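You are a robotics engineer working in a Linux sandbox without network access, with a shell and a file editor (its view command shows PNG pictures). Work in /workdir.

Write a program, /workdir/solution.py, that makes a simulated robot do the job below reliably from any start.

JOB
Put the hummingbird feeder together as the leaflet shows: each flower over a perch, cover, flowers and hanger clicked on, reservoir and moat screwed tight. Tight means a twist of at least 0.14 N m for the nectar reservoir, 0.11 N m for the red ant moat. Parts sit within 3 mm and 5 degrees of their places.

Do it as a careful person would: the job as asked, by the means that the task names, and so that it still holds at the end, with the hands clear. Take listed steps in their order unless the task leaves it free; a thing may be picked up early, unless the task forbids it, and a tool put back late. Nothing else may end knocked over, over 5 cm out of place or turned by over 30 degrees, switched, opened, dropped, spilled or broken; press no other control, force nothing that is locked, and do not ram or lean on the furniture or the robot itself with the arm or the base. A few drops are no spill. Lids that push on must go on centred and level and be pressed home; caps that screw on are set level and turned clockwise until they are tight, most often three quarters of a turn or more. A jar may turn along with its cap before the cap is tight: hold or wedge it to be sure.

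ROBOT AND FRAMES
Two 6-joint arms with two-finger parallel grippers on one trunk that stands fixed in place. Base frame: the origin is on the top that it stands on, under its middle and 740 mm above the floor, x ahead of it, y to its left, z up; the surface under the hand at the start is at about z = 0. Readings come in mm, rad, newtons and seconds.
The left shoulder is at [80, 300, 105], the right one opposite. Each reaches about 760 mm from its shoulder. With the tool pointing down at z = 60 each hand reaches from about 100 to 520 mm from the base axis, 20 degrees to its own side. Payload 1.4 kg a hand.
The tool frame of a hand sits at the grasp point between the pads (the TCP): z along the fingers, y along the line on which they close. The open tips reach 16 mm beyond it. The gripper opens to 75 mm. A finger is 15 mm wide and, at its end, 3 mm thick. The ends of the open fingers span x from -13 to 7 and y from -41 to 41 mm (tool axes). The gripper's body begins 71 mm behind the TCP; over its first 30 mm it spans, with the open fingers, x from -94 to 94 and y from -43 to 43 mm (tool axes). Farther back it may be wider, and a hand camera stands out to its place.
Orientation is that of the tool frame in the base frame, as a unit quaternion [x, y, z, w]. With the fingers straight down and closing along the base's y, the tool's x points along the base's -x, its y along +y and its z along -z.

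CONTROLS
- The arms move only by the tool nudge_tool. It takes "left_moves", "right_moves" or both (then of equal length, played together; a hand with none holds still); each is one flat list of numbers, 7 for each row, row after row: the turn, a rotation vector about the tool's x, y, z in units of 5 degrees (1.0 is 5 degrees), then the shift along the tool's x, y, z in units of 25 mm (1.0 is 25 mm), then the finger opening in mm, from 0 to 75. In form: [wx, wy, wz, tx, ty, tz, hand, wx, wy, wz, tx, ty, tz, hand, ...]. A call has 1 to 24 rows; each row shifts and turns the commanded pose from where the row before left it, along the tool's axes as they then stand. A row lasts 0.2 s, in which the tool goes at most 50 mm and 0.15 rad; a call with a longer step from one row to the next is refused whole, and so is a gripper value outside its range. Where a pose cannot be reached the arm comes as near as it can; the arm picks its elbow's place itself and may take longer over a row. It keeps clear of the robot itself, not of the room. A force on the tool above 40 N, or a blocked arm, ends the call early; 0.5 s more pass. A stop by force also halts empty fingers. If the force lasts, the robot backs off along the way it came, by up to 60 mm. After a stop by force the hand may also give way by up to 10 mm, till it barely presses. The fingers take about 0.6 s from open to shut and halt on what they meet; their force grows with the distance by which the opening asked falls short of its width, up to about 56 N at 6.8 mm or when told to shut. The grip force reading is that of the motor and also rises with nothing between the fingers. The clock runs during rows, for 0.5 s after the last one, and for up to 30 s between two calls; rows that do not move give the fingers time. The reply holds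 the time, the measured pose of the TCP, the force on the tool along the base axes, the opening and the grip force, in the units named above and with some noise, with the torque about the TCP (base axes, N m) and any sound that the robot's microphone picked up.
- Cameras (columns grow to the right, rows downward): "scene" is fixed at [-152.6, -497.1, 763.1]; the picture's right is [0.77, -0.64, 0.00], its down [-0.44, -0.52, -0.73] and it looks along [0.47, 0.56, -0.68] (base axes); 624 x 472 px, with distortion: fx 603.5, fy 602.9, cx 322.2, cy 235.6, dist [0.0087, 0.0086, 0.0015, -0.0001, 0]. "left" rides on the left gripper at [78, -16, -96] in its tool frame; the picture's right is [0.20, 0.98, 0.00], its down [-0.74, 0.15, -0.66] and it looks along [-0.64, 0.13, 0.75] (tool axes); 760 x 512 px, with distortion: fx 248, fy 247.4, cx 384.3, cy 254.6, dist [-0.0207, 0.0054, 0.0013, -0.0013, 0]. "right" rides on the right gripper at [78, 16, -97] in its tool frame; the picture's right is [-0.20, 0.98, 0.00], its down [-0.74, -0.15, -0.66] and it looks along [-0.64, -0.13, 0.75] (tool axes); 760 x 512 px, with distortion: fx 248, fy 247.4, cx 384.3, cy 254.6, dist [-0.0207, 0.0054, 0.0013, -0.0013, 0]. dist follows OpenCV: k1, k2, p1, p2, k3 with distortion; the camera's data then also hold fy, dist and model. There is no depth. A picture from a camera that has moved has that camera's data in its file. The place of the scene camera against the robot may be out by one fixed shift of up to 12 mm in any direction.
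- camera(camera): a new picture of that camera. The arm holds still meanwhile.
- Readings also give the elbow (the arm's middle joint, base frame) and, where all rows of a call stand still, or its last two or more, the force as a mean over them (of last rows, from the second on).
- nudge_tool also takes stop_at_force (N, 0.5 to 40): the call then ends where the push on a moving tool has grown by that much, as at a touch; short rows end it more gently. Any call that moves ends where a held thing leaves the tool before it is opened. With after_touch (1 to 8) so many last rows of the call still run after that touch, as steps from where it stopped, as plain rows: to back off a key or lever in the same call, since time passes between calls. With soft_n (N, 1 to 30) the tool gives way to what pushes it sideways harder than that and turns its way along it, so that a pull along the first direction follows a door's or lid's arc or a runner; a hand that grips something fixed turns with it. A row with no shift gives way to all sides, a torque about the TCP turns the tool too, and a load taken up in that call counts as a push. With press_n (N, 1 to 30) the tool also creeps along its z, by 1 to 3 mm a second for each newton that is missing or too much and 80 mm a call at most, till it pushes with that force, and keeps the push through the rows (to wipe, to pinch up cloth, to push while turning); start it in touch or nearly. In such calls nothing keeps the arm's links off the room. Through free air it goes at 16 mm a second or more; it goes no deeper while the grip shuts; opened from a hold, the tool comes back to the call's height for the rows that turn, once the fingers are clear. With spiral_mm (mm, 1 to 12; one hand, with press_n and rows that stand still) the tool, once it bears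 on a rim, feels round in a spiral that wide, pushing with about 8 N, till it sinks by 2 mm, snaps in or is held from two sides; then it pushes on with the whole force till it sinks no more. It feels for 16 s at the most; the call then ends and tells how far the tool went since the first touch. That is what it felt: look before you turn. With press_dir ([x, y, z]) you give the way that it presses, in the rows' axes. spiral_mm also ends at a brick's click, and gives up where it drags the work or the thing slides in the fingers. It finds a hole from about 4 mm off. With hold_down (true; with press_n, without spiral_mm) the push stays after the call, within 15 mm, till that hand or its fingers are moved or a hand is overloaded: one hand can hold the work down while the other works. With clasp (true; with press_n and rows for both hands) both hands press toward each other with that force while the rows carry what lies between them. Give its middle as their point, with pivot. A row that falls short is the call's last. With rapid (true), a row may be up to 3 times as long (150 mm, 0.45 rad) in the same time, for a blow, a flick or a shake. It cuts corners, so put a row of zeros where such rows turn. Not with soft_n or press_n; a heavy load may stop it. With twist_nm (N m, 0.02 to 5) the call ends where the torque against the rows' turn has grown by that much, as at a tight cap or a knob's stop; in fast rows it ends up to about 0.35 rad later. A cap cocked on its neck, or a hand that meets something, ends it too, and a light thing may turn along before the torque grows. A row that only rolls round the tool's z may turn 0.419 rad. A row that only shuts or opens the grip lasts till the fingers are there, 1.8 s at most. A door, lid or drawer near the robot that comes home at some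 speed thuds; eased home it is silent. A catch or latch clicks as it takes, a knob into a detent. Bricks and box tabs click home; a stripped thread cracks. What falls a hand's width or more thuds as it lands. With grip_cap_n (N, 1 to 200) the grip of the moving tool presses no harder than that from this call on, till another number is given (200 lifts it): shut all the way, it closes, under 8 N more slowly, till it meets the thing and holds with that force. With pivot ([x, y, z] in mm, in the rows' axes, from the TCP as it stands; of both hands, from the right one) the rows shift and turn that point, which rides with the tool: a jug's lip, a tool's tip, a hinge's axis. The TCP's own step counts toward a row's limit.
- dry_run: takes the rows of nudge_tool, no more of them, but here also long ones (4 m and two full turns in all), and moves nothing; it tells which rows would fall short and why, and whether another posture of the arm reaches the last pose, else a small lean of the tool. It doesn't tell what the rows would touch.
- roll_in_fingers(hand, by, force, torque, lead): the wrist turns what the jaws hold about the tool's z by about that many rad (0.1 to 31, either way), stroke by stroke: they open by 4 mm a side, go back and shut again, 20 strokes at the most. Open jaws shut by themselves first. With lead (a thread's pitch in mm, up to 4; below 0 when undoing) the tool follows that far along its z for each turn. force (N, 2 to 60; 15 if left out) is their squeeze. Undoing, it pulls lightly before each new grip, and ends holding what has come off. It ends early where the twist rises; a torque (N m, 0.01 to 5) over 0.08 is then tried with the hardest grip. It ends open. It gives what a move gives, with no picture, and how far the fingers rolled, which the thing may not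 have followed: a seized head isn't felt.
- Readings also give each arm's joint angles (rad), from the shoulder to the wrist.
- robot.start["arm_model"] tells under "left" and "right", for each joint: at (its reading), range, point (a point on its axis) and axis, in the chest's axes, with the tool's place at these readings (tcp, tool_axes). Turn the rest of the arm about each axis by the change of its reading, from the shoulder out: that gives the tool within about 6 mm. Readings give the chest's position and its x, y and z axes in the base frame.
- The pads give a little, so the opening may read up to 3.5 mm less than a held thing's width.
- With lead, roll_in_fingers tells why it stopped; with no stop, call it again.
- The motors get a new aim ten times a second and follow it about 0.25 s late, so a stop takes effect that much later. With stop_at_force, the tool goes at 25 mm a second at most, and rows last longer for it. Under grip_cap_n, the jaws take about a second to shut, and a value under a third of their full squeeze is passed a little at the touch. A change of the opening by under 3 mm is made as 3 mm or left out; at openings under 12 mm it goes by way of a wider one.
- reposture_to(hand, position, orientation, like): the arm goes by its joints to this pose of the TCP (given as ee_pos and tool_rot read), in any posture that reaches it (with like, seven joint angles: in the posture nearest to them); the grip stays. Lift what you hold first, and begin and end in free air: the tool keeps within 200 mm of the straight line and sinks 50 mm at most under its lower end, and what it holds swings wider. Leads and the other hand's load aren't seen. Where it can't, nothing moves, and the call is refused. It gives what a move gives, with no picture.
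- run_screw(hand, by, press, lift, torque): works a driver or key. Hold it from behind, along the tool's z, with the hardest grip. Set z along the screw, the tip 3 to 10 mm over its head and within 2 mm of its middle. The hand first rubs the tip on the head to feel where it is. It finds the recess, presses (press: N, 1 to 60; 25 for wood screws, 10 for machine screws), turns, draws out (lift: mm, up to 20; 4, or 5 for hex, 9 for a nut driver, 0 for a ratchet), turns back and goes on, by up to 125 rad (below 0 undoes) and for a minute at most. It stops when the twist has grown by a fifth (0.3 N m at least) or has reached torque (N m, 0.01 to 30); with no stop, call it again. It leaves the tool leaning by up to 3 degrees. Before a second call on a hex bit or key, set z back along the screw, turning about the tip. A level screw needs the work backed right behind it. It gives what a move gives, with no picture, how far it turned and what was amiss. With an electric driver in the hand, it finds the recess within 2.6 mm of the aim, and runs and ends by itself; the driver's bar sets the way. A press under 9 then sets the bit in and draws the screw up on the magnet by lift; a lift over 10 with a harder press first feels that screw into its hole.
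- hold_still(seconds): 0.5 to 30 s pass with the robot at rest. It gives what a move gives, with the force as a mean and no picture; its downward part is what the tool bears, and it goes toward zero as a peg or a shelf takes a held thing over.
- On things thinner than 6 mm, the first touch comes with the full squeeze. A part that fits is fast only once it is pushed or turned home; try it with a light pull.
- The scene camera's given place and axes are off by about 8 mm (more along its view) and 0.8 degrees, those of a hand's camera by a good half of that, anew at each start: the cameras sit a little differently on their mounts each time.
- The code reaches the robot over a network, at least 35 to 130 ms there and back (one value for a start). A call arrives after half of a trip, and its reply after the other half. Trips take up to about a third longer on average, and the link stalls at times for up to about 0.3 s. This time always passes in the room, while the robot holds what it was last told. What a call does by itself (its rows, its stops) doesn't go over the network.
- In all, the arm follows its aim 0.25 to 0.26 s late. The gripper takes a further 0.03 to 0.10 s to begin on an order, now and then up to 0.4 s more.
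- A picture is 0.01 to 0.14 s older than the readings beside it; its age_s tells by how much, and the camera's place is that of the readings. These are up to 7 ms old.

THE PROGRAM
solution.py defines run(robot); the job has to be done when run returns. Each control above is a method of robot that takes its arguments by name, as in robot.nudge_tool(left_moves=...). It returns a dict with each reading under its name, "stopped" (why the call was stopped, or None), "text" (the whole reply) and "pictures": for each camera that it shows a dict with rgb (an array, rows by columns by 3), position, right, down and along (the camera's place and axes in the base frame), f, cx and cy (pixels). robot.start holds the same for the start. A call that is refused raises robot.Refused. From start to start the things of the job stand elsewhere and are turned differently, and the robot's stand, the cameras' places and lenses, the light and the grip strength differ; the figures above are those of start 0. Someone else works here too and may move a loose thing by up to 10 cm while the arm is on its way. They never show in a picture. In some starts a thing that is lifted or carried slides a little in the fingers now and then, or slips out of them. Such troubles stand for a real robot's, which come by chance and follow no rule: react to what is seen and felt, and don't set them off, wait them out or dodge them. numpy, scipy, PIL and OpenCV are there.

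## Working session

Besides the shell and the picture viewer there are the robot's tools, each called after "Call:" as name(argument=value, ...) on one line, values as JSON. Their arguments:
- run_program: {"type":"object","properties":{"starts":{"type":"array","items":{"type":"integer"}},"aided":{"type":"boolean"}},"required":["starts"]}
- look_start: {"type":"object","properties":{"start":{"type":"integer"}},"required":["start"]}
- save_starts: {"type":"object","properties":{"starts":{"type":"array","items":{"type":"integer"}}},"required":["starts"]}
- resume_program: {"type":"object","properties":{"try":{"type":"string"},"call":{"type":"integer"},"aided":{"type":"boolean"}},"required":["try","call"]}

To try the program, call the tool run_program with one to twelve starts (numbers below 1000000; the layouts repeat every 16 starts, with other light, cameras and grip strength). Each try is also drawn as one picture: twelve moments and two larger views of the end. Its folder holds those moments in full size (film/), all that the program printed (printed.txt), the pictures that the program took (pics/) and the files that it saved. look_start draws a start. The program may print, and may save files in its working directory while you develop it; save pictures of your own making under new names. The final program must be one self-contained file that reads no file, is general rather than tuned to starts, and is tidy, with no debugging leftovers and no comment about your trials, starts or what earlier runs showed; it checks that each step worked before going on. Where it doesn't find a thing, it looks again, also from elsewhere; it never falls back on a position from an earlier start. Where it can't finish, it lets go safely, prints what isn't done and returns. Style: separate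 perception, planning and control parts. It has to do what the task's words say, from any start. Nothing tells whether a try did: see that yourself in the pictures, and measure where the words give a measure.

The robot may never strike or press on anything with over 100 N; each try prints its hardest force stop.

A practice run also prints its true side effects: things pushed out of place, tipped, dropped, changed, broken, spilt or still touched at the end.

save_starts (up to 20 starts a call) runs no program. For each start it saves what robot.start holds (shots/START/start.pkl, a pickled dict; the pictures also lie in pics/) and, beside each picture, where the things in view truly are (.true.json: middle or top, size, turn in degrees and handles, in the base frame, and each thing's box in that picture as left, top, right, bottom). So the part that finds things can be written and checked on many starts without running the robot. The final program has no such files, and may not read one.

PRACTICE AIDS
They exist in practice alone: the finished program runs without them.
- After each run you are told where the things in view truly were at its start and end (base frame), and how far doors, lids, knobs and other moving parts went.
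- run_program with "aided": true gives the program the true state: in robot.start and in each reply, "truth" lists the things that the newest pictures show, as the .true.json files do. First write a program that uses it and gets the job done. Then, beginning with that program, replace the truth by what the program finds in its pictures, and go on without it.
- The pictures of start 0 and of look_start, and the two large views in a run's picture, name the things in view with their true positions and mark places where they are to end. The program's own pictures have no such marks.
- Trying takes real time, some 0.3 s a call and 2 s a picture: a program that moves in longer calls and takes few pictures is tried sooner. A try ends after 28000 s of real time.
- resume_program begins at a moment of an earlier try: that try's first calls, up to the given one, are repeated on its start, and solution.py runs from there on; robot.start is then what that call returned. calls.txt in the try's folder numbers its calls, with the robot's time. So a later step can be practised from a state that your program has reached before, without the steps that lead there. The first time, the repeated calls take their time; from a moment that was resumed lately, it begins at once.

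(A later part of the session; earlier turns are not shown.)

```bash
cd /workdir; cat src/55_world.py
```

```text
# ======================================================================================
# Perception: the world as the cameras show it
# ======================================================================================

ON_TABLE = np.array([0.004, 0.004, 0, 0, 0, 0.15])
GLIDE = np.array([0, 0, 0.1, 4, 4, 0])
SLIDE = np.array([0.03, 0.08, 0.03, 3, 0.5, 3])


class Body(Placement):
    """A thing on the table, in a hand, or fitted on the basin."""

    def __init__(self, belief, kind):
        super().__init__(belief, np.eye(4), np.zeros((6, 6)))
        self.kind = kind
        self.confirmed = False       # a hand camera has matched its outline
        self.turn_known = kind is not COVER
        self.seen = False            # its outline matched in the newest picture
        self.absent = False          # its colour was not where it should have shown in the newest picture
        self.unsettled = False       # let go on the feeder and not yet measured there
        self.fast = False            # clicked on, pushed home or screwed tight

    @property
    def middle(self):
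        return apply(self.world, self.kind.shape.middle)

    @property
    def root(self):
        return self.parent.root if isinstance(self.parent, Body) and not self.unsettled else self

    def pivot(self, pose=None):
        """The frame about which it would slide: the tool's in a hand, else upright at its middle."""
        if isinstance(self.parent, ArmModel):
            return self.parent.world
        return shift(apply(self.world if pose is None else pose, self.kind.shape.middle))

    def anchor(self, parent, pose, deviations):
        """Puts it afresh at a pose in the world, riding on a parent from now on."""
        self.parent, self.pose = parent, inverse(parent.world) @ pose if parent else pose
        self.belief.loosen(self.span, spread_about(pose, self.pivot(), deviations), keep=0)

    def play(self):
        """Covariance of what may have happened to it unnoticed."""
        if self.unsettled:
            return spread_about(self.world, self.pivot(), [0.05, 0.05, 0.05, 1.5, 1.5, 2])
        return spread_about(self.world, self.pivot(), SLIDE if self.parent else GLIDE)


class Floor:
    """The stretch of table that is known to have no wall on it, and where it is still worth searching."""

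    def __init__(self, spheres):
        self.corners = np.zeros((0, 2))
        self.extend(spheres[:, :2], spheres[:, 3])
        places = lattice(np.arange(-60, 800, 40), np.arange(-960, 961, 40), [10])
        self.places = places[within_reach(places, 740)]
        self.interest = np.where(within_reach(self.places, 560), 1, 0.4)

    def extend(self, centres, radii):
        points = centres[:, None, :2] + np.multiply.outer(np.broadcast_to(radii, len(centres)), circle(8))
        hull = ConvexHull(np.r_[self.corners, points.reshape(-1, 2)])
        self.corners, self.sides = hull.points[hull.vertices], hull.equations

    def beyond(self, points):
        return (points[..., :2] @ self.sides[:, :2].T + self.sides[:, 2]).max(-1)

    def searched(self, view):
        shown = view.unhidden(self.places[None], view.free_depths([]))[0]
        self.interest *= 1 - 0.85 * shown * ramp(-norm(self.places - view.eye), -560, -360)

    def suspect(self, place):
        self.interest += 5 * np.exp(-0.5 * (norm(self.places[:, :2] - place[:2]) / 80) ** 2)


class World:
    """Keeps track of the arms and of all things, picture by picture."""

    def __init__(self, start):
        self.belief, self.bodies, self.random = Belief(), [], np.random.default_rng(0)
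        self.arms = {side: ArmModel(self.belief, side, start) for side in SIDES}
        self.floor = Floor(np.vstack([POLE_SPHERES[:2]] + [arm.spheres(fingers=True) for arm in self.arms.values()]))
        self.feeder = None  # the basin, once it stands at the work spot
        self.decoys = []    # things that were sighted but didn't bear a close look
        self.hands = {side: Placement(self.belief, np.eye(4), np.zeros((6, 6)), arm) for side, arm in self.arms.items()}
        pictures = {name: Picture(name, start["pictures"][name]) for name in ("scene", *SIDES)}
        self.cameras = {"scene": Placement(self.belief, pictures["scene"].stated_pose,
                                           variances([0.9 * DEG] * 3, [10, 10, 14]))}
        self.stated_mounts, self.stated_shifts, self.finger_fits = {}, {}, dict.fromkeys(SIDES, 0)
        for side, arm in self.arms.items():
            tool, stated = nominal_base(side) @ forward(arm.motors), pictures[side].stated_pose
            mount = inverse(tool) @ stated
            mount[:3, 3] = CAMERA_PLACE * [1, SIDES[side], 1]
            self.stated_mounts[side], self.stated_shifts[side] = mount, (tool @ mount - stated)[:3, 3]
            self.cameras[side] = Placement(self.belief, mount, variances([0.5 * DEG] * 3, [3, 3.5, 6]), arm)
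        for name, picture in pictures.items():
            self.observe(picture)

    def of_kind(self, kind):
        return [body for body in self.bodies if body.kind is kind]

    def missing(self):
        return [kind for kind in (LEAFLET, *SMALL_THINGS)
                if sum(body.confirmed for body in self.of_kind(kind)) < kind.count]

    def carried_by(self, parent):
        """The things that ride on an arm or on a thing, directly or not."""
        riders = [body for body in self.bodies if body.parent is parent]
        return riders + [rider for body in riders for rider in self.carried_by(body)]

    def forget(self, body):
        self.bodies.remove(body)
        if body.confirmed:
            self.floor.suspect(body.middle)

    def dismiss(self, body):
        self.forget(body)
        self.decoys.append(body)

    def uncertainty(self, body, other):
        """Deviation of a body's middle relative to another placement, in its worst direction."""
        rows = (adjoint(shift(-body.kind.shape.middle)) @ body.seen_from(other)[1])[3:]
        return np.sqrt(np.linalg.eigvalsh(rows @ self.belief.cov @ rows.T)[-1])

    def view(self, picture, evidence=None):
        """The view of a picture. Its solids are the bodies, then fingers, palms and base plates."""
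        solids = [(body.kind.shape, body.world) for body in self.bodies]
        solids += [(hand_shapes(side, round(max(arm.width, 1), 1))[piece], arm.world)
                   for piece in (0, 1) for side, arm in self.arms.items()]
        solids += [(PLATE, arm.base.world) for arm in self.arms.values()]
        spheres = [POLE_SPHERES] + [arm.spheres() for side, arm in self.arms.items() if side != picture.camera]
        if picture.camera in SIDES:
            spheres.append(self.arms[picture.camera].spheres()[:UPPER_SPHERES])
        view = View(picture, self.cameras[picture.camera].world, solids, np.vstack(spheres) + [0, 0, 0, 3], evidence)
        view.bodies, view.kinds = list(self.bodies), [body.kind for body in self.bodies] + [None] * 6
        return view

    def observe(self, picture):
        """Takes in a picture: corrects the arm and the things, and looks for what isn't where it was."""
        side = picture.camera
        if side in SIDES:
            stated = shift(self.stated_shifts[side]) @ picture.stated_pose @ inverse(self.stated_mounts[side])
            motors = backward(inverse(nominal_base(side)) @ stated)
            if abs(motors - self.arms[side].motors).max() < 0.05:
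                self.arms[side].move_to(motors)
        view = self.view(picture)
        if side in SIDES and self.finger_fits[side] < 4 and self.arms[side].width > 60:
            self.fit_fingers(view)
            view = self.view(picture, view.evidence)
        camera = self.cameras[side].jacobian()[:3]
        if side not in SIDES or np.trace(camera @ self.belief.cov @ camera.T) > (1.6 * DEG) ** 2:
            self.register(view)
            view = self.view(picture, view.evidence)
        doubted = self.follow(view)
        if doubted or self.missing():
            self.discover(self.view(picture, view.evidence), doubted)
        if side in SIDES:
            self.floor.searched(view)
        for body in self.bodies:
            if body.seen and body.confirmed and not body.parent:
                self.floor.extend(apply(body.world, body.kind.shape.vertices), 0 if body.kind is LEAFLET else 35)

    # Measurements

    def outline_measure(self, camera, members, fit):
        def measure():
            poses, jacobians = zip(*[member.seen_from(camera) for member in members])
            twists = np.concatenate([to_twist(inverse(pose) @ fitted) for pose, fitted in zip(poses, fit.poses)])
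            return fit.rows @ np.vstack(jacobians), fit.rows @ twists + fit.offsets
        return measure

    def bearing_measure(self, view, body, sighting, looseness=1.0):
        """The direction in which a body's middle was sighted."""
        camera, middle = self.cameras[view.picture.camera], body.kind.shape.middle
        sighted = apply(view.from_world, sighting.middle)
        across = np.linalg.svd(sighted[None])[2][1:]
        noise = looseness * (1.5 + 0.06 * body.kind.shape.radius + norm(sighted) / view.picture.focal[0])

        def measure():
            pose, jacobian = body.seen_from(camera)
            rows = across @ pose[:3, :3] @ (adjoint(shift(-middle)) @ jacobian)[3:]
            return rows / noise, -across @ apply(pose, middle) / noise
        return measure

    def fuse(self, measures):
        if measures:
            self.belief.fuse(lambda: map(np.concatenate, zip(*[measure() for measure in measures])))

    def fit_fingers(self, view):
        """The fingers' outline tells how the camera sits on the hand."""
        side = view.picture.camera
        camera, hand, index = self.cameras[side], self.hands[side], len(view.bodies) + list(SIDES).index(side)
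        jacobian = hand.seen_from(camera)[1]
        solids = list(view.solids)
        for reach in (14, 8) if not self.finger_fits[side] else (4,):
            fit = fit_outlines(view, solids, view.kinds, [index], 9 * jacobian @ self.belief.cov @ jacobian.T, reach)
            solids[index], solids[index + 2] = (solids[index][0], fit.poses[0]), (solids[index + 2][0], fit.poses[0])
        if fit.support[0] > SUPPORTED:
            self.finger_fits[side] += 1
            self.fuse([self.outline_measure(camera, [hand], fit)])

    def register(self, view):
        """Finds the camera's place roughly, by pairing sightings with the things known so far."""
        loose = [body for body in view.bodies if not body.parent and not self.carried_by(body)]
        ignored = [view.bodies.index(body) for body in loose if body.kind is not LEAFLET]
        sightings = [sighting for sighting in distinct(find_things(view, {body.kind for body in loose} - {LEAFLET},
                                                                   ignored)) if sighting.score > 0.6][:16]
        if self.of_kind(LEAFLET):
            sightings = [found for found in [find_leaflet(view, ignored)] if found.score > 1.5] + sightings
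        options = [(number, body) for number, sighting in enumerate(sightings) for body in loose
                   if (body.kind is sighting.kind or {body.kind, sighting.kind} == {BASIN, COVER})
                   and norm(body.middle - sighting.middle) < 60 + 0.25 * norm(sighting.middle - view.eye)]
        if not options:
            return
        measures = [self.bearing_measure(view, body, sightings[number], 1.5) for number, body in options]
        rows, misfit = map(np.concatenate, zip(*[measure() for measure in measures]))
        cov = rows @ self.belief.cov @ rows.T + np.eye(len(rows))

        def cost(chosen):
            picked = (2 * np.array(chosen, int)[:, None] + [0, 1]).ravel()
            return surprise(cov[np.ix_(picked, picked)], misfit[picked]) - sum(
                7 if options[k][1].kind is sightings[options[k][0]].kind else 5 for k in chosen)
        beam = [()]
        for number in range(len(sightings)):
            beam += [chosen + (k,) for chosen in beam for k, (other, body) in enumerate(options)
                     if other == number and all(options[taken][1] is not body for taken in chosen)]
            beam = sorted(beam, key=cost)[:25]
        self.fuse([measures[k] for k in beam[0]])

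    # Following known things

    def size_in(self, view, thing):
        """A thing's radius in pixels."""
        return thing.kind.shape.radius * view.picture.focal[0] / norm(thing.middle - view.eye)

    def fit_group(self, view, root, members, motion=np.eye(4)):
        """Fits a thing and what sits on it, starting from their expected poses moved by a motion."""
        camera = self.cameras[view.picture.camera]
        jacobian = np.vstack([member.seen_from(camera)[1] for member in members])
        prior = jacobian @ self.belief.cov @ jacobian.T
        turned_by = np.sqrt(np.trace(prior[3:6, 3:6])) * view.picture.focal[0] / norm(root.middle - view.eye)
        prior = 4 * prior + jacobian[:, root.span] @ root.play() @ jacobian[:, root.span].T
        solids = [(shape, view.from_world @ motion @ view.camera @ pose if body and body.root is root else pose)
                  for (shape, pose), body in zip(view.solids, view.bodies + [None] * 6)]
        reach = np.clip(round(2 * turned_by), 4, np.clip(self.size_in(view, root) // 2, 4, 12))
        return fit_outlines(view, solids, view.kinds, [view.bodies.index(member) for member in members], prior, reach)

    def search_group(self, view, root, members):
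        """Looks farther round for a thing in a hand or for the feeder. Returns a motion and a fit."""
        held = isinstance(root.parent, ArmModel)
        free_depths = view.free_depths([index for index, body in enumerate(view.bodies) if body.root is root])
        spreads = [3 * SLIDE, 8 * SLIDE] if held else [np.array([0.1, 0.1, 0.2, 4, 4, 7])] if root.unsettled else [
            3 * GLIDE, 14 * GLIDE]
        for spread in spreads:
            motion = colour_search(view, [(member.kind, member.world) for member in members], root.pivot(), spread,
                                   free_depths, self.random)
            fit = self.fit_group(view, root, members, motion)
            if np.median(fit.support) > SUPPORTED + 0.08:
                return motion, fit
        return None, None

    def follow(self, view):
        """Measures the things that should show. Returns those that don't seem to be in their places."""
        camera, near = self.cameras[view.picture.camera], view.picture.camera in SIDES
        groups, doubted = {}, []
        for index, body in enumerate(view.bodies):
            body.seen = False
            pixels, share = view.presence(index, body.kind)
            size = self.size_in(view, body)
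            body.absent = pixels > max(60, 0.4 * size ** 2) and share < 0.3 and body.kind is not LEAFLET
            if near and size > 9 and pixels > max(80, 0.25 * size ** 2):
                groups.setdefault(body.root, []).append(body)
            elif body.absent and not body.parent:
                doubted.append(body)
        measures = {}
        for root, members in groups.items():
            fit = self.fit_group(view, root, members)
            if np.median(fit.support) < SUPPORTED + 0.08 or any(member.absent for member in members):
                if root.parent or self.carried_by(root):
                    motion, found = self.search_group(view, root, members)
                    if found and found.support.mean() > fit.support.mean() + 0.05:
                        fit = found
                        root.pose = root.pose @ inverse(root.world) @ motion @ root.world
                        self.belief.loosen(root.span, 4 * root.play())
                elif root.kind is not LEAFLET:
                    doubted.append(root)
                    continue
            for member, support in zip(members, fit.support):
                member.seen = support > SUPPORTED
                member.absent &= not member.seen
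            if fit.rows.any():
                measures[root] = self.outline_measure(camera, members, fit)
        if measures:
            self.explain(measures, self.arms[view.picture.camera])
            self.fuse(list(measures.values()))
        for body in view.bodies:
            if body.seen and not body.confirmed:
                doubted.append(body)
            if body.seen and body.kind is COVER:
                self.index_cover(self.view(view.picture, view.evidence), body)
        return doubted

    def explain(self, measures, arm):
        """Loosens the things that must have moved, or the arm if it must have given way."""
        rows, misfit = map(np.concatenate, zip(*[measure() for measure in measures.values()]))
        cov = rows @ self.belief.cov @ rows.T + np.eye(len(rows))
        causes = [(root.span, root.play()) for root in measures] + [(arm.slop_span, variances(6 * arm.SLOP))]
        while causes:
            widened = [cov + rows[:, span] @ play @ rows[:, span].T for span, play in causes]
            best = np.argmin([surprise(option, misfit) for option in widened])
            if surprise(widened[best], misfit) + 3 > surprise(cov, misfit):
                break
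            cov = widened[best]
            self.belief.loosen(*causes.pop(best))

    def index_cover(self, view, cover):
        """The cover's outline is round; its spigots tell how it is turned."""
        turn = cover_turn(view, cover.world)
        if turn is not None and (not cover.turn_known or abs(turn) > 5 * DEG) and not isinstance(cover.parent, Body):
            cover.pose, cover.turn_known = cover.pose @ spin(turn), True
            self.belief.loosen(cover.span, variances([0, 0, 2 * DEG, 0, 0, 0]))

    # Finding things anew

    def check_sighting(self, view, sighting, ignored):
        """Fits a sighted thing to the edges."""
        kept = [index for index in range(len(view.solids)) if index not in ignored]
        solids = [view.solids[index] for index in kept] + [(sighting.kind.shape, view.from_world @ sighting.pose)]
        camera = adjoint(inverse(solids[-1][1])) @ self.cameras[view.picture.camera].jacobian()
        prior = camera @ self.belief.cov @ camera.T + spread_about(sighting.pose, shift(sighting.middle),
                                                                   GLIDE + 3 * ON_TABLE)
        return fit_outlines(view, solids, [view.kinds[index] for index in kept] + [sighting.kind], [len(kept)], prior,
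                            np.clip(self.size_in(view, sighting) // 5, 3, 10))

    def discover(self, view, doubted):
        """Looks for missing and doubted things among the colours that nothing known accounts for."""
        camera, near = self.cameras[view.picture.camera], view.picture.camera in SIDES
        open_cases = [body for body in view.bodies if (body in doubted or not body.confirmed)
                      and body.kind is not LEAFLET and not self.carried_by(body)]
        ignored = [view.bodies.index(body) for body in open_cases]
        if not self.of_kind(LEAFLET):
            sighting = find_leaflet(view, ignored)
            if sighting.score > 1.8:
                self.bodies.append(Body(self.belief, LEAFLET))
                self.bodies[-1].anchor(None, sighting.pose, ON_TABLE + [0, 0, 0.06, 80, 80, 0])
                self.fuse([self.bearing_measure(view, self.bodies[-1], sighting, 0.5)])
                view = self.view(view.picture, view.evidence)
        for leaflet in self.of_kind(LEAFLET):
            leaflet.confirmed |= leaflet.seen
        settled = [body for body in view.bodies if body not in open_cases]
        kinds = {body.kind for body in doubted} | set(self.missing())
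        kinds |= {BASIN, COVER} if kinds & {BASIN, COVER} else set()
        sightings = [sighting for sighting in find_things(view, kinds - {LEAFLET}, ignored) if sighting.score > 0.55
                     and not any(same_place(sighting, body) for body in settled if not body.parent and body.seen)][:32]
        for sighting in sightings:
            if self.size_in(view, sighting) > (9 if near else 16):
                sighting.fit = self.check_sighting(view, sighting, ignored)
                sighting.score = (sighting.score + sighting.fit.support[0] + sighting.fit.detail[0]) / 3
        for sighting in distinct(sorted(sightings, key=lambda sighting: -sighting.score)):
            sure = (near and sighting.fit is not None and sighting.fit.support[0] > 0.72 and sighting.score > 0.7
                    and norm(sighting.middle - view.eye) < (480 if sighting.kind is HANGER else 700))
            decoy = any(body.kind is sighting.kind and norm(body.middle - sighting.middle) < 40 for body in self.decoys)
            if sighting.score < (0.8 if decoy else 0.66) or decoy and not sure:
                continue
            body = self.identify(sighting, open_cases, doubted, sure)
            if body is None:
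                continue
            if body in open_cases:
                open_cases.remove(body)
            if body.seen and norm(body.middle - sighting.middle) < 6 and not body.confirmed:
                body.confirmed = sure
            elif sure:
                body.anchor(None, sighting.pose, ON_TABLE + [0, 0, 0.3, 60, 60, 0])
                body.confirmed, body.seen, body.absent, body.turn_known = True, True, False, body.kind is not COVER
                self.fuse([self.outline_measure(camera, [body], sighting.fit)])
            elif body.absent or norm(body.middle - sighting.middle) > 8 + 2 * self.uncertainty(body, camera):
                body.anchor(None, sighting.pose, ON_TABLE + [0, 0, 0.2, 80, 80, 0])
                body.confirmed, body.absent, body.turn_known = False, False, body.kind is not COVER
                self.fuse([self.bearing_measure(view, body, sighting)])
        for body in open_cases:
            complete = body.kind not in self.missing()
            displaced = any(other.seen and not other.parent and same_place(body, other) for other in self.bodies
                            if other not in open_cases)
            if body.absent or (not body.confirmed and (complete or displaced)):
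                self.forget(body)

    def identify(self, sighting, open_cases, doubted, sure):
        """The known thing that a sighting most likely is, or a new one if one of its kind is missing."""
        def distance(body):
            return norm(body.middle - sighting.middle)
        rivals = sorted((body for body in open_cases if body.kind is sighting.kind), key=distance)
        for body in rivals:
            if distance(body) < (140 if body in doubted and body.confirmed and (sure or body.absent) else 35):
                return body
        if sighting.kind not in self.missing() or len(rivals) > sighting.kind.count + 1 and not sure:
            return None
        self.bodies.append(Body(self.belief, sighting.kind))
        self.bodies[-1].absent = True
        return self.bodies[-1]
```

```bash
cd /workdir; cat src/60_room.py
```

```text
# ======================================================================================
# Planning: clearance, paths and viewpoints
# ======================================================================================

ROOMY = 40.0  # a gap this wide is as good as any
JOINT_REACH = np.array([400, 400, 330, 240, 190, 100])  # how far the hand moves for a radian of each joint
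PARKED = backward(shift([205, 0, 185]) @ tool_down(0, 15 * DEG))


def other_side(side):
    return "right" if side == "left" else "left"


class Cluster:
    """Spheres that stand still, as an obstacle."""

    def __init__(self, spheres):
        self.centres, self.radii = spheres[:, :3], spheres[:, 3]
        self.low, self.high = (self.centres - spheres[:, 3:]).min(0), (self.centres + spheres[:, 3:]).max(0)

    def gaps(self, points, radii, limit):
        radii = np.broadcast_to(radii, points.shape[:-1])
        result = np.full(radii.shape, float(limit))
        near = norm(points - np.clip(points, self.low, self.high)) < radii + limit
        result[near] = (cdist(points[near], self.centres) - self.radii).min(1) - radii[near]
        return result


@dataclass
class Clearance:
    """Gaps between an arm and its surroundings, one row for each posture."""
    things: np.ndarray
    robot: np.ndarray
    table: np.ndarray
    overhang: np.ndarray  # how far the arm stands out of the space that is known to have no walls

    @property
    def least(self):
        return np.c_[self.things, self.robot, self.table].min(1)


class Room:
    """What one arm can reach and what it has to keep clear of."""
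    ROBOT_MARGIN, JOINT_MARGIN = 12, 1.5 * DEG

    def __init__(self, world, side, without=(), other_parked=False):
        self.side, self.arm, self.floor = side, world.arms[side], world.floor
        self.base, carried = self.arm.base.world, world.carried_by(self.arm)
        self.things = [body for body in world.bodies if body not in carried and body not in without]
        self.load = np.zeros((0, 4))
        for body in carried:
            if body not in without:
                points = body.kind.shape.samples(max(4, body.kind.shape.radius // 7))
                self.load = np.r_[self.load, np.c_[apply(inverse(self.arm.world) @ body.world, points),
                                                   np.ones(len(points))]]
        other = world.arms[other_side(side)]
        self.clusters = [Cluster(POLE_SPHERES), Cluster(other.spheres(PARKED if other_parked else None, fingers=True))]
        errors = self.arm.errors(self.arm.angles)
        self.low, self.high = JOINT_LOW + errors.clip(min=0), JOINT_HIGH + errors.clip(max=0)

    def reach(self, tools):
        """Joint angles for tool poses, and by how much they stay within their ranges (below 0: not at all)."""
        q = backward(inverse(self.base) @ tools)
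        return q, np.nan_to_num(np.minimum(q - self.low, self.high - q).min(-1) - self.JOINT_MARGIN, nan=-1)

    def clearance(self, q, opening):
        frames = self.base @ link_frames(q)
        links, link_radii = link_spheres(frames)
        hand = np.r_[hand_spheres(self.side, round(opening)), self.load]
        centres = np.concatenate([links[:, BASE_SPHERES:], apply(frames[:, 6], hand[:, :3])], 1)
        radii = np.r_[link_radii[BASE_SPHERES:], hand[:, 3]]
        bottoms = centres[..., Z] - radii
        things = np.full((len(q), len(self.things)), ROOMY)
        for column, body in enumerate(self.things):
            shape, middle = body.kind.shape, body.middle
            rows, spheres = np.nonzero(abs(centres[..., X] - middle[X]) < radii + shape.radius + ROOMY)
            near = norm(centres[rows, spheres] - middle) < radii[spheres] + shape.radius + ROOMY
            rows, spheres = rows[near], spheres[near]
            gaps = shape.gaps(apply(inverse(body.world), centres[rows, spheres]), radii[spheres], ROOMY)
            np.minimum.at(things[:, column], rows, gaps)
        robot = [cluster.gaps(centres, radii, ROOMY + self.ROBOT_MARGIN).min(1) for cluster in self.clusters]
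        outer = np.unique(np.r_[np.arange(0, len(hand), 7), np.flatnonzero(hand[:, 3] > 8)]) - len(hand)
        robot.append((norm(centres[:, outer, None] - links[:, None, :UPPER_SPHERES]) - radii[outer, None]
                      - link_radii[:UPPER_SPHERES]).min((1, 2)))
        robot = (np.min(robot, 0) - self.ROBOT_MARGIN).clip(max=ROOMY)
        bulky = radii > 8
        overhang = (self.floor.beyond(centres[:, bulky]) + radii[bulky]).max(1).clip(0)
        return Clearance(things, robot, bottoms.min(1), overhang)


def densified(start, end, step):
    return np.linspace(start, end, int(norm((end - start) * JOINT_REACH) / step) + 2)


def waypoints(room, start, goal, random):
    """Postures that a path may pass: above and behind both ends, and at random between them."""
    ends = room.base @ forward(np.array([start, goal]))
    escapes = [shift(distance * direction / norm(direction)) @ tool for tool in ends for distance in (30, 65, 110)
               for direction in (UP, 0.2 * UP - tool[:3, Z], 1.2 * UP - tool[:3, Z])]
    count = 70
    blends = start + random.uniform(-0.1, 1.1, (count, 1)) * (goal - start)
    lifted = shift(random.normal(0, 35, (count, 3)) + random.uniform(30, 170, (count, 1)) * UP) @ forward(blends)
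    drawn_in = (spin(blends[:, 0]) @ shift(random.uniform([160, 0, 110], [360, 0, 320], (count, 3)))
                @ tool_down(0, random.uniform(0, 1, count)))
    q = backward(np.concatenate([inverse(room.base) @ escapes, lifted, drawn_in]))
    q[-count:, 4:] = blends[:, 4:] * random.uniform(0, 1, (count, 2))
    return np.clip(q[np.isfinite(q).all(1)], room.low + room.JOINT_MARGIN, room.high - room.JOINT_MARGIN)


def find_path(room, goal, opening, random):
    """A path of joint angles to the goal and the gap all along it, or None. Loads are carried low."""
    def judge(q):
        clearance = room.clearance(q, opening)
        crowding = 0.5 * (ROOMY / clearance.least.clip(1, ROOMY) - 1) ** 2
        height = ramp(clearance.table, 55, 250) * (len(room.load) > 0)
        return clearance.least, 1 + crowding + (clearance.overhang / 15) ** 2 + 2 * height
    nodes = np.r_[[room.arm.angles, goal], waypoints(room, room.arm.angles, goal, random)]
    gaps, rates = judge(nodes)
    if gaps[1] < -1:
        return None
    narrowest = min(5, gaps[:2].min() - 2)
    usable = (gaps > max(narrowest, 5)) | (np.arange(len(nodes)) < 2)
    nodes, rates = nodes[usable], np.r_[1, 1, rates[usable][2:]]
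    costs = 25 + cdist(nodes * JOINT_REACH, nodes * JOINT_REACH) * np.minimum(rates, rates[:, None])
    checked, best, least = {}, None, np.inf
    for _ in range(120):
        totals, previous = dijkstra(costs, indices=0, return_predecessors=True)
        if totals[1] >= 0.85 * least:
            break
        legs, node = [], 1
        while node:
            legs.insert(0, (previous[node], node))
            node = previous[node]
        for a, b in legs:
            if (a, b) not in checked:
                q = densified(nodes[a], nodes[b], 7)
                gaps, rates = judge(q)
                checked[a, b], checked[b, a] = (q, gaps), (q[::-1], gaps[::-1])
                length = norm((nodes[b] - nodes[a]) * JOINT_REACH)
                costs[a, b] = costs[b, a] = 25 + length * rates.mean() if gaps.min() >= narrowest else np.inf
        total = sum(costs[leg] for leg in legs)
        if total < least:
            best, least = legs, total
    if best is None:
        return None
    return tuple(np.concatenate([checked[leg][part][k > 0:] for k, leg in enumerate(best)]) for part in (0, 1))


def way_out(room, tool, opening, distance):
    """The pose to which the open hand best draws back from a tool pose in a straight line."""
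    shares, options = np.linspace(0, 1, 9), []
    for up, back, flat in ((1, 0, 0), (1, 0.6, 0), (0.5, 1, 0), (0, 1, 0), (-0.25, 1, 0), (0, 1, 1)):
        direction = up * UP - back * tool[:3, Z] * [1, 1, 1 - flat] + 1e-6
        tools = shift(np.outer(shares, distance * direction / norm(direction))) @ tool
        q, spare = room.reach(tools)
        count = max(1, int(np.cumprod(spare > -room.JOINT_MARGIN / 2).sum()))
        clearance = room.clearance(np.nan_to_num(q[:count]), opening)
        gaps = clearance.least
        options.append((3 * min(gaps.min() - gaps[0], 0) + min(gaps[-1], 20) + count + 2 * up
                        - clearance.overhang[-1] / 4, tools[count - 1]))
    return max(options, key=lambda option: option[0])[1]


def viewpoints(world, side, points, weights, distances, subjects=(), shunned=()):
    """Postures from which the hand's camera sees the weighted points well, best first.

    The subjects are the things that the points belong to; shunned are camera places that didn't help.
    """
    room, mount, random, count = Room(world, side), world.cameras[side].pose, world.random, 2500
    weights = weights / weights.sum()
    aims = points[random.choice(len(points), count, p=weights)]
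    outward = np.arctan2(*(aims - room.base[:3, 3])[:, 1::-1].T)
    turns = tool_down(outward + random.uniform(-1.8, 1.8, count), random.uniform(-0.5, 1.4, count))
    rays = random.uniform([-0.7, -0.75, 1], [0.7, -0.3, 1], (count, 3))
    offsets = rays / norm(rays)[:, None] * random.uniform(*distances, (count, 1))
    tools = shift(aims - (turns @ mount @ shift(offsets))[:, :3, 3]) @ turns
    q, spare = room.reach(tools)
    usable = np.flatnonzero((spare > 0.05) & (tools[:, Z, 3] > 70))[:600]
    q, cameras = q[usable], tools[usable] @ mount
    clearance, local = room.clearance(q, room.arm.width), apply(inverse(cameras), points)
    slopes = local[..., :2] / local[..., 2:].clip(1)
    framed = (abs(slopes[..., X]) < 1.25) & (abs(slopes[..., Y] + 0.52) < 0.4)
    steep = ramp((cameras[:, None, Z, 3] - points[:, Z] / 2) / norm(local), 0, 0.5)
    worth = weights * framed * steep * (distances[0] / norm(local)).clip(max=1) ** 0.7
    costs = (clearance.overhang / 60 + 0.02 * norm(q - room.arm.angles) + 1 - ramp(clearance.least, 20, ROOMY)
             + sum(0.4 * ramp(-norm(cameras[:, :3, 3] - eye), -110, 0) for eye in shunned))
    values = np.where(clearance.least > 20, worth.sum(1) - costs, -np.inf)
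    best = [index for index in np.argsort(-values)[:24] if np.isfinite(values[index])]
    other = world.arms[other_side(side)]
    spheres = np.r_[POLE_SPHERES, other.spheres()]
    solids = [(body.kind.shape, body.world) for body in world.bodies if body not in subjects]
    solids.append((hand_shapes(other.side, round(max(other.width, 1), 1))[0], other.world))
    for index in best:
        to_camera = inverse(cameras[index])
        depths = np.minimum(first_hits(slopes[index], [(shape, to_camera @ pose) for shape, pose in solids])[0],
                            sphere_depths(slopes[index], apply(to_camera, spheres[:, :3]), spheres[:, 3]))
        values[index] = worth[index] @ (depths > local[index, :, Z] - 3) - costs[index]
    return [(values[index], q[index]) for index in sorted(best, key=lambda index: -values[index])[:3]]
```

```bash
cd /workdir; cat src/65_grasps.py
```

```text
# ======================================================================================
# Planning: grasps, regrasps and the work spot
# ======================================================================================

BEARINGS = np.arange(24) * 15 * DEG
FEEDER_RADIUS = 122


@dataclass(frozen=True)
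class Grip:
    """A way to hold a part: by a round stretch of it, from any bearing and at various pitches."""
    kind: Kind
    height: float    # where on the part's axis the pads close
    depth: float     # the same point along the tool's z
    width: float
    opening: float
    force: float
    pitches: tuple   # degrees between the tool and the part's axis
    makeshifts: tuple = ()  # for a part that lies awkwardly: pitch, roll, and that point along the tool's x and z

    @cached_property
    def grasps(self):
        """Tool poses in the part's frame, by bearing and pitch."""
        pitch, roll, x, z = np.array([(pitch, 0, 0, self.depth) for pitch in self.pitches] + [*self.makeshifts]).T
        return (shift(self.height * UP) @ tool_down(BEARINGS[:, None], pitch * DEG) @ spin(roll * DEG)
                @ shift(-np.c_[x, 0 * x, z]))

    @lru_cache(maxsize=None)
    def penalties(self, side):
        """The cost of each grasp; infinite if the hand would touch the part elsewhere."""
        costs = np.tile([0.0] * len(self.pitches) + [1.0] * len(self.makeshifts), (len(BEARINGS), 1))
        for opening in (self.opening, self.width + 7):
            hand = hand_spheres(side, round(opening))
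            points = apply(self.grasps.reshape(-1, 4, 4), hand[:, :3])
            costs[self.kind.shape.gaps(points, hand[:, 3], 3).min(1).reshape(costs.shape) < 1.2] = np.inf
        return costs


FROM_ABOVE = (-30, -20, -10, 0, 10, 20, 28, 36, 43, 49)
GRIPS = {grip.kind: grip for grip in (
    Grip(BASIN, 15.5, 8, 10, 32, 45, FROM_ABOVE),
    Grip(BAFFLE, 14, 8, 20.6, 40, 35, FROM_ABOVE),
    Grip(COVER, 23, 8, 37.6, 58, 45, FROM_ABOVE),
    Grip(PERCH, 13, 8, 15.6, 32, 30, FROM_ABOVE),
    Grip(FLOWER, 18, 8, 26.7, 42, 40, FROM_ABOVE, ((53, 0, 3, 12), (58, 25, 1, 12), (58, -25, 1, 12))),
    Grip(RESERVOIR, 92, 1, 58, 75, 25, (50, 58, 66, 74, 82, 90, 105, 120, 135),
         tuple((-pitch, 0, 0, 1) for pitch in (60, 75, 90, 105, 120))),
    Grip(MOAT, 13, 7, 49, 68, 25, FROM_ABOVE, ((50, 0, 6, 13), (54, 0, 8, 13))),
    Grip(HANGER, 12.5, 10, 16.8, 34, 25, (60, 68, 76, 84, 92, 104, 116, 128, 140),
         tuple((-pitch, 0, -6, 11) for pitch in (56, 68, 80, 92, 104))))}
# The grips for screwing or pressing a part that stands on the feeder.
TOP_GRIPS = {grip.kind: grip for grip in (
    GRIPS[BAFFLE], GRIPS[COVER], GRIPS[PERCH], GRIPS[FLOWER],
    Grip(RESERVOIR, 108, 2, 58, 75, 22, (5, 10, 15, 20, 25, 30)),
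    Grip(MOAT, 14, 6, 49, 75, 22, (20, 24, 28, 32, 36, 42)),
    Grip(HANGER, 14.5, 8, 16.8, 38, 35, (20, 24, 28, 32, 36, 42)))}


def equivalents(pose, period):
    """The pose with all the turns about its own z that look the same."""
    return pose[..., None, :, :] @ spin(BEARINGS[::max(1, round(period / BEARINGS[1]))])


def nearest_equivalent(pose, like, period):
    turn = heading(inverse(pose) @ like)
    return pose @ spin(np.round(turn / period) * period if period else turn)


def is_loose(body):
    """Whether it is a part that lies about and may be put elsewhere."""
    return body.kind in PARTS and body.kind is not BASIN and not body.parent


class Bench:
    """Rates tool poses for one arm; lower is better, and infinite is impossible."""
    BLOCKED = 7

    def __init__(self, world, side, body, opening, fixed=()):
        self.room = Room(world, side, without=[body, *world.carried_by(body)], other_parked=True)
        self.opening = opening
        self.loose = np.array([is_loose(thing) and thing not in fixed for thing in self.room.things], bool)

    def costs(self, tools, lift, allowed=True, collisions=True):
        """Cost of having the open hand at each pose and `lift` above it."""
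        hand = hand_spheres(self.room.side, round(self.opening))
        result = np.full(tools.shape[:-2], np.inf)
        usable = allowed & (tools[..., Z, Z] < 0.1)
        usable[usable] = (tools[usable][:, Z] @ np.c_[hand[:, :3], np.ones(len(hand))].T
                          > 1.3 * hand[:, 3] + 1).all(1)
        q, spare = self.room.reach(np.stack([tools[usable], raised(tools[usable], lift)]))
        reached = spare.min(0) > 0
        usable[usable], q, spare = reached, q[:, reached], spare.min(0)[reached]
        tilts = np.arccos(-tools[usable][:, Z, Z].clip(-1, 1))
        costs = 0.8 * ramp(-spare, -0.3, 0) ** 2 + 0.6 * tilts ** 2 + 2 * tools[usable][:, Z, Y] ** 2
        costs += 0.5 * ramp(-q[0, :, 2], -0.9, -0.4)
        if collisions and len(costs):
            low, high = (self.room.clearance(angles, self.opening) for angles in q)
            gaps, robot = np.minimum(low.things, high.things), np.minimum(low.robot, high.robot)
            costs += np.where(gaps > 2, 1.2 * ramp(-gaps, -14, -2) ** 2, np.where(self.loose, self.BLOCKED, np.inf)).sum(1)
            costs += np.where(robot > 2, ramp(-robot, -25, -2) ** 2, np.inf) + high.overhang / 20
        result[usable] = costs
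        return result

    def blockers(self, tool, lift):
        q = self.room.reach(np.stack([tool, raised(tool, lift)]))[0]
        gaps = self.room.clearance(q, self.opening).things.min(0)
        return [thing for thing, gap in zip(self.room.things, gaps) if gap <= 2]


def is_clear(world, side, body, tool, opening):
    """Whether the hand can be at a tool pose without touching anything but the part."""
    room = Room(world, side, without=[body, *world.carried_by(body)], other_parked=True)
    q, spare = room.reach(tool[None])
    return spare[0] > -room.JOINT_MARGIN and room.clearance(q, opening).things.min(initial=ROOMY) > 0.3


def crowding(world, body, pose, margin):
    """The things on the table that would be too near to a part at that pose."""
    points = apply(pose, body.kind.shape.samples(5))
    return [thing for thing in world.bodies if thing is not body and not thing.parent and thing is not world.feeder
            and thing.kind.shape.gaps(apply(inverse(thing.world), points), 0, margin).min() < margin]


def free_table(world, body, keep_clear):
    """A function that tells how far places on the table are from all that a part has to keep clear of."""
    cell, origin = 5, np.array([-100, -700])
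    places = lattice(np.arange(170), np.arange(281)) * cell + origin
    free = world.floor.beyond(places) < 15
    bases = [(arm.base.world[:3, 3], 105) for arm in world.arms.values()]
    for centre, radius in [(np.zeros(3), 70), *bases, *keep_clear]:
        free &= norm(places - centre[:2]) > radius - 15
    free = np.pad(free.reshape(170, 281)[1:-1, 1:-1], 1)

    def cells(points):
        return tuple(np.moveaxis(np.round((points[..., :2] - origin) / cell).astype(int).clip(0, [169, 280]), -1, 0))
    for thing in world.bodies:
        if thing is not body and not isinstance(thing.parent, ArmModel):
            free[cells(apply(thing.world, thing.kind.shape.samples(4)))] = False
    distances = cell * cv2.distanceTransform(np.uint8(free), cv2.DIST_L2, 5)
    return lambda points: distances[cells(points)]


def free_poses(world, body, keep_clear, count):
    """Poses in which a part can be laid down, at up to so many spots that lie well apart."""
    kind, spots = body.kind, lattice(np.arange(90, 540, 20), np.arange(-560, 561, 20))
    rests = np.array([spin(yaw) @ rest for rest in kind.rests
                      for yaw in np.arange(0, max(kind.period_at(rest), 1e-3), 30 * DEG)])
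    outlines = apply(rests, kind.shape.samples(kind.shape.radius // 4))[..., :2]
    gaps = free_table(world, body, keep_clear)(spots[:, None, None] + outlines).min(2).clip(max=ROOMY)
    reaches = np.array([norm(spots - arm.base.world[:2, 3]) for arm in world.arms.values()])
    values = (np.where(gaps > 16, gaps / ROOMY, 0).mean(1) - ramp(reaches.min(0), 330, 520)
              - ramp(-reaches.min(0), -200, -120) - 0.5 * ramp(reaches.max(0), 450, 600))
    values[gaps.max(1) <= 16], poses = -np.inf, []
    while len(poses) < count and np.isfinite(values.max()):
        best = values.argmax()
        poses.append(shift(spots[best]) @ rests[gaps[best] > 16])
        values[norm(spots - spots[best]) < 55] = -np.inf
    return np.concatenate(poses + [rests[:0]])


@dataclass
class Goals:
    """Where a part is to go."""
    poses: np.ndarray
    costs: np.ndarray = 0.0
    lift: float = 30               # the height from which it is lowered there
    steepness: float = np.pi       # the most that the tool may lean there
    keep_clear: tuple = ()         # circles (centre, radius) in which it is not put down on the way


@dataclass
class Move:
    """A tool pose at which to take a part or to let it go."""
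    side: str
    tool: np.ndarray
    lift: float
    cost: float
    blockers: list
    goal: int = None


class Router:
    """Finds the hands, grasps and stopovers on the table by which a part gets to one of its goals."""
    STOPOVER = 1.6

    def __init__(self, world, body, goals, fixed=()):
        self.world, self.body, self.goals, self.grip = world, body, goals, GRIPS[body.kind]
        self.benches = {side: Bench(world, side, body, self.grip.opening, fixed) for side in SIDES}
        self.crowds = [crowding(world, body, pose, 8) for pose in goals.poses]
        self.goal_costs = goals.costs + np.array([
            sum(Bench.BLOCKED if is_loose(thing) and thing not in fixed else np.inf for thing in crowd)
            for crowd in self.crowds])
        self.checked = set()

    def grasp_costs(self, poses, lift, steepness=np.pi, collisions=True):
        """Costs by pose, hand, bearing and pitch."""
        tools, costs = poses[:, None, None] @ self.grip.grasps, []
        for side, bench in self.benches.items():
            allowed = (self.grip.penalties(side) < np.inf) & (tools[..., Z, Z] <= -np.cos(steepness))
            costs.append(bench.costs(tools, lift, allowed, collisions) + self.grip.penalties(side))
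        return np.stack(costs, 1)

    def pooled(self, costs):
        """Gives each grasp the least cost of those that hold the part in a way that looks the same."""
        step = max(1, round(self.body.kind.period / BEARINGS[1]))
        turns = costs.reshape(*costs.shape[:-2], len(BEARINGS) // step, step, costs.shape[-1])
        return np.repeat(turns.min(-3, keepdims=True), turns.shape[-3], -3).reshape(costs.shape)

    @cached_property
    def finishing(self):
        """Costs by goal, hand, bearing and pitch of setting the part in its place."""
        costs = self.grasp_costs(self.goals.poses, self.goals.lift, self.goals.steepness)
        return self.pooled(costs) + self.goal_costs[:, None, None, None]

    @cached_property
    def stopovers(self):
        return free_poses(self.world, self.body, self.goals.keep_clear, 14)

    @cached_property
    def handling(self):
        """Costs of the grasps at the stopovers. Collisions are looked into only where it matters."""
        return self.pooled(self.grasp_costs(self.stopovers, 35, collisions=False))

    def onward(self):
        """For each stopover, the cost of getting on from there."""
        holding = self.finishing.min(0)
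        for _ in range(3):
            resting = (self.handling + holding).min((1, 2, 3)) + self.STOPOVER
            holding = np.minimum(holding, (self.handling + resting[:, None, None, None]).min(0))
        return resting

    def best_stopover(self, arrival, limit):
        """The stopover with the least cost of arriving (a function) and getting on, if that is under a limit."""
        while limit > self.STOPOVER + 0.6 and len(self.stopovers):
            totals = arrival() + self.onward()
            best = totals.argmin()
            if totals[best] >= limit:
                break
            if best in self.checked:
                return best, totals[best]
            self.checked.add(best)
            self.handling[best] = self.pooled(self.grasp_costs(self.stopovers[best][None], 35))[0]
        return None, limit

    def pick(self, shunned=()):
        """The grasp with which to take the part where it lies, or None. Shunned tool poses didn't work."""
        pose, sides = self.body.world, list(SIDES)
        tools = pose @ self.grip.grasps
        tips = apply(pose, self.grip.height * UP)[Z] + self.grip.depth - 16
        lift = np.clip(apply(pose, self.body.kind.shape.vertices)[:, Z].max() + 18 - tips, 32, 60)
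        taking = self.grasp_costs(pose[None], lift)[0]
        for side, tool in shunned:
            taking[sides.index(side)] += 1.5 * (norm((tools - tool)[..., :3, :3].reshape(*tools.shape[:2], 9)) < 0.6) \
                * (norm(tools[..., :3, 3] - tool[:3, 3]) < 30)
        direct = taking + self.finishing
        stopover, cost = self.best_stopover(lambda: (taking + self.handling).min((1, 2, 3)), direct.min())
        if not np.isfinite(cost):
            return None
        totals = direct if stopover is None else (taking + self.handling[stopover])[None]
        goal, hand, bearing, pitch = np.unravel_index(totals.argmin(), totals.shape)
        bench, tool = self.benches[sides[hand]], tools[bearing, pitch]
        blockers = bench.blockers(tool, lift)
        if stopover is None:
            blockers += self.finish(sides[hand], inverse(pose) @ tool).blockers
        return Move(sides[hand], tool, lift, cost, blockers)

    def finish(self, side, grasp):
        """The best way to set the part on a goal with the grasp that it has."""
        bench, tools = self.benches[side], equivalents(self.goals.poses, self.body.kind.period) @ grasp
        costs = bench.costs(tools, self.goals.lift, tools[..., Z, Z] <= -np.cos(self.goals.steepness + 4 * DEG))
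        costs += self.goal_costs[:, None]
        best = np.unravel_index(costs.argmin(), costs.shape)
        blockers = bench.blockers(tools[best], self.goals.lift) + self.crowds[best[0]] if costs[best] < np.inf else []
        return Move(side, tools[best], self.goals.lift, costs[best], blockers, best[0])

    def place(self):
        """Where to bring the part that is in a hand: to a goal, or else to a stopover. None if nowhere."""
        side, grasp = self.body.parent.side, inverse(self.body.pose)
        direct = self.finish(side, grasp)
        if not direct.blockers and direct.cost < self.STOPOVER + 2:
            return direct
        tools = equivalents(self.stopovers, self.body.kind.period) @ grasp
        costs = self.benches[side].costs(tools, 35)
        costs[costs > Bench.BLOCKED] = np.inf
        stopover, cost = self.best_stopover(lambda: costs.min(1), np.inf if direct.blockers else direct.cost)
        if stopover is None and (direct.blockers or cost == np.inf):
            stopover = costs.min(1).argmin() if np.isfinite(costs).any() else None
            return None if stopover is None else Move(side, tools[stopover, costs[stopover].argmin()], 35, cost, [])
        return direct if stopover is None else Move(side, tools[stopover, costs[stopover].argmin()], 35, cost, [])


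def top_grasp_costs(world, kind, poses, body=None):
    """Tool poses for screwing or pressing a part at poses on the feeder, and their costs, for each hand."""
    grip, result = TOP_GRIPS[kind], {}
    for side in SIDES:
        tools = poses[..., None, None, :, :] @ grip.grasps
        bench = Bench(world, side, body or world.of_kind(kind)[0], grip.opening, fixed=world.bodies)
        result[side] = tools, bench.costs(tools, 6, (grip.penalties(side) == 0) & (tools[..., Z, Z] < -np.cos(43 * DEG)))
    return result


def press_costs(world, kind, poses):
    """For each pose, the cost of the best grasp for pressing a part home there."""
    return np.min([costs.min((-2, -1)) for _, costs in top_grasp_costs(world, kind, poses).values()], 0)


def plan_press(world, body):
    """The hand and the tool pose with which to press a part home, or None."""
    options = [(costs.min(), side, tools[np.unravel_index(costs.argmin(), costs.shape)])
               for side, (tools, costs) in top_grasp_costs(world, body.kind, body.world, body).items()]
    cost, side, tool = min(options, key=lambda option: option[0])
    return Move(side, tool, 6, cost, []) if np.isfinite(cost) else None


def plan_stroke(world, body):
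    """The hand and the tool pose from which a part can be turned farthest clockwise (or None), and how far."""
    best, most = (None, 0), -np.inf
    for side, (tools, costs) in top_grasp_costs(world, body.kind, body.world, body).items():
        for first, pitch in np.argwhere(costs < 3):
            run = costs[(first - np.arange(10)) % len(BEARINGS), pitch]
            count = int(np.cumprod(run < 3).sum())
            value = count - 1 - 3 * run[:count].mean()
            if count > 2 and value > most:
                best, most = (Move(side, tools[first, pitch], 6, 0, []), (count - 1) * BEARINGS[1]), value
    return best


def choose_site(world, basin):
    """A pose for the basin where both arms work well and few things have to be put aside."""
    places = lattice(np.arange(225, 380, 5), np.arange(-130, 131, 5), [12])
    costs = ((places[:, X] - 285) / 45) ** 2 + (places[:, Y] / 65) ** 2
    for body in world.bodies:
        if body.root is not basin:
            gaps = body.kind.shape.gaps(apply(inverse(body.world), places), 0, 200)
            if body.kind in PARTS:
                costs += 0.7 * ramp(-gaps, -110, -100) + 0.4 * ramp(-gaps, -145, -110)
            else:
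                costs += (ramp(-gaps, -FEEDER_RADIUS - (60 if body.kind is LEAFLET else 35), -FEEDER_RADIUS) * 4) ** 2
    return shift(places[costs.argmin(), :2]) @ spin(QUARTER / 2)
```

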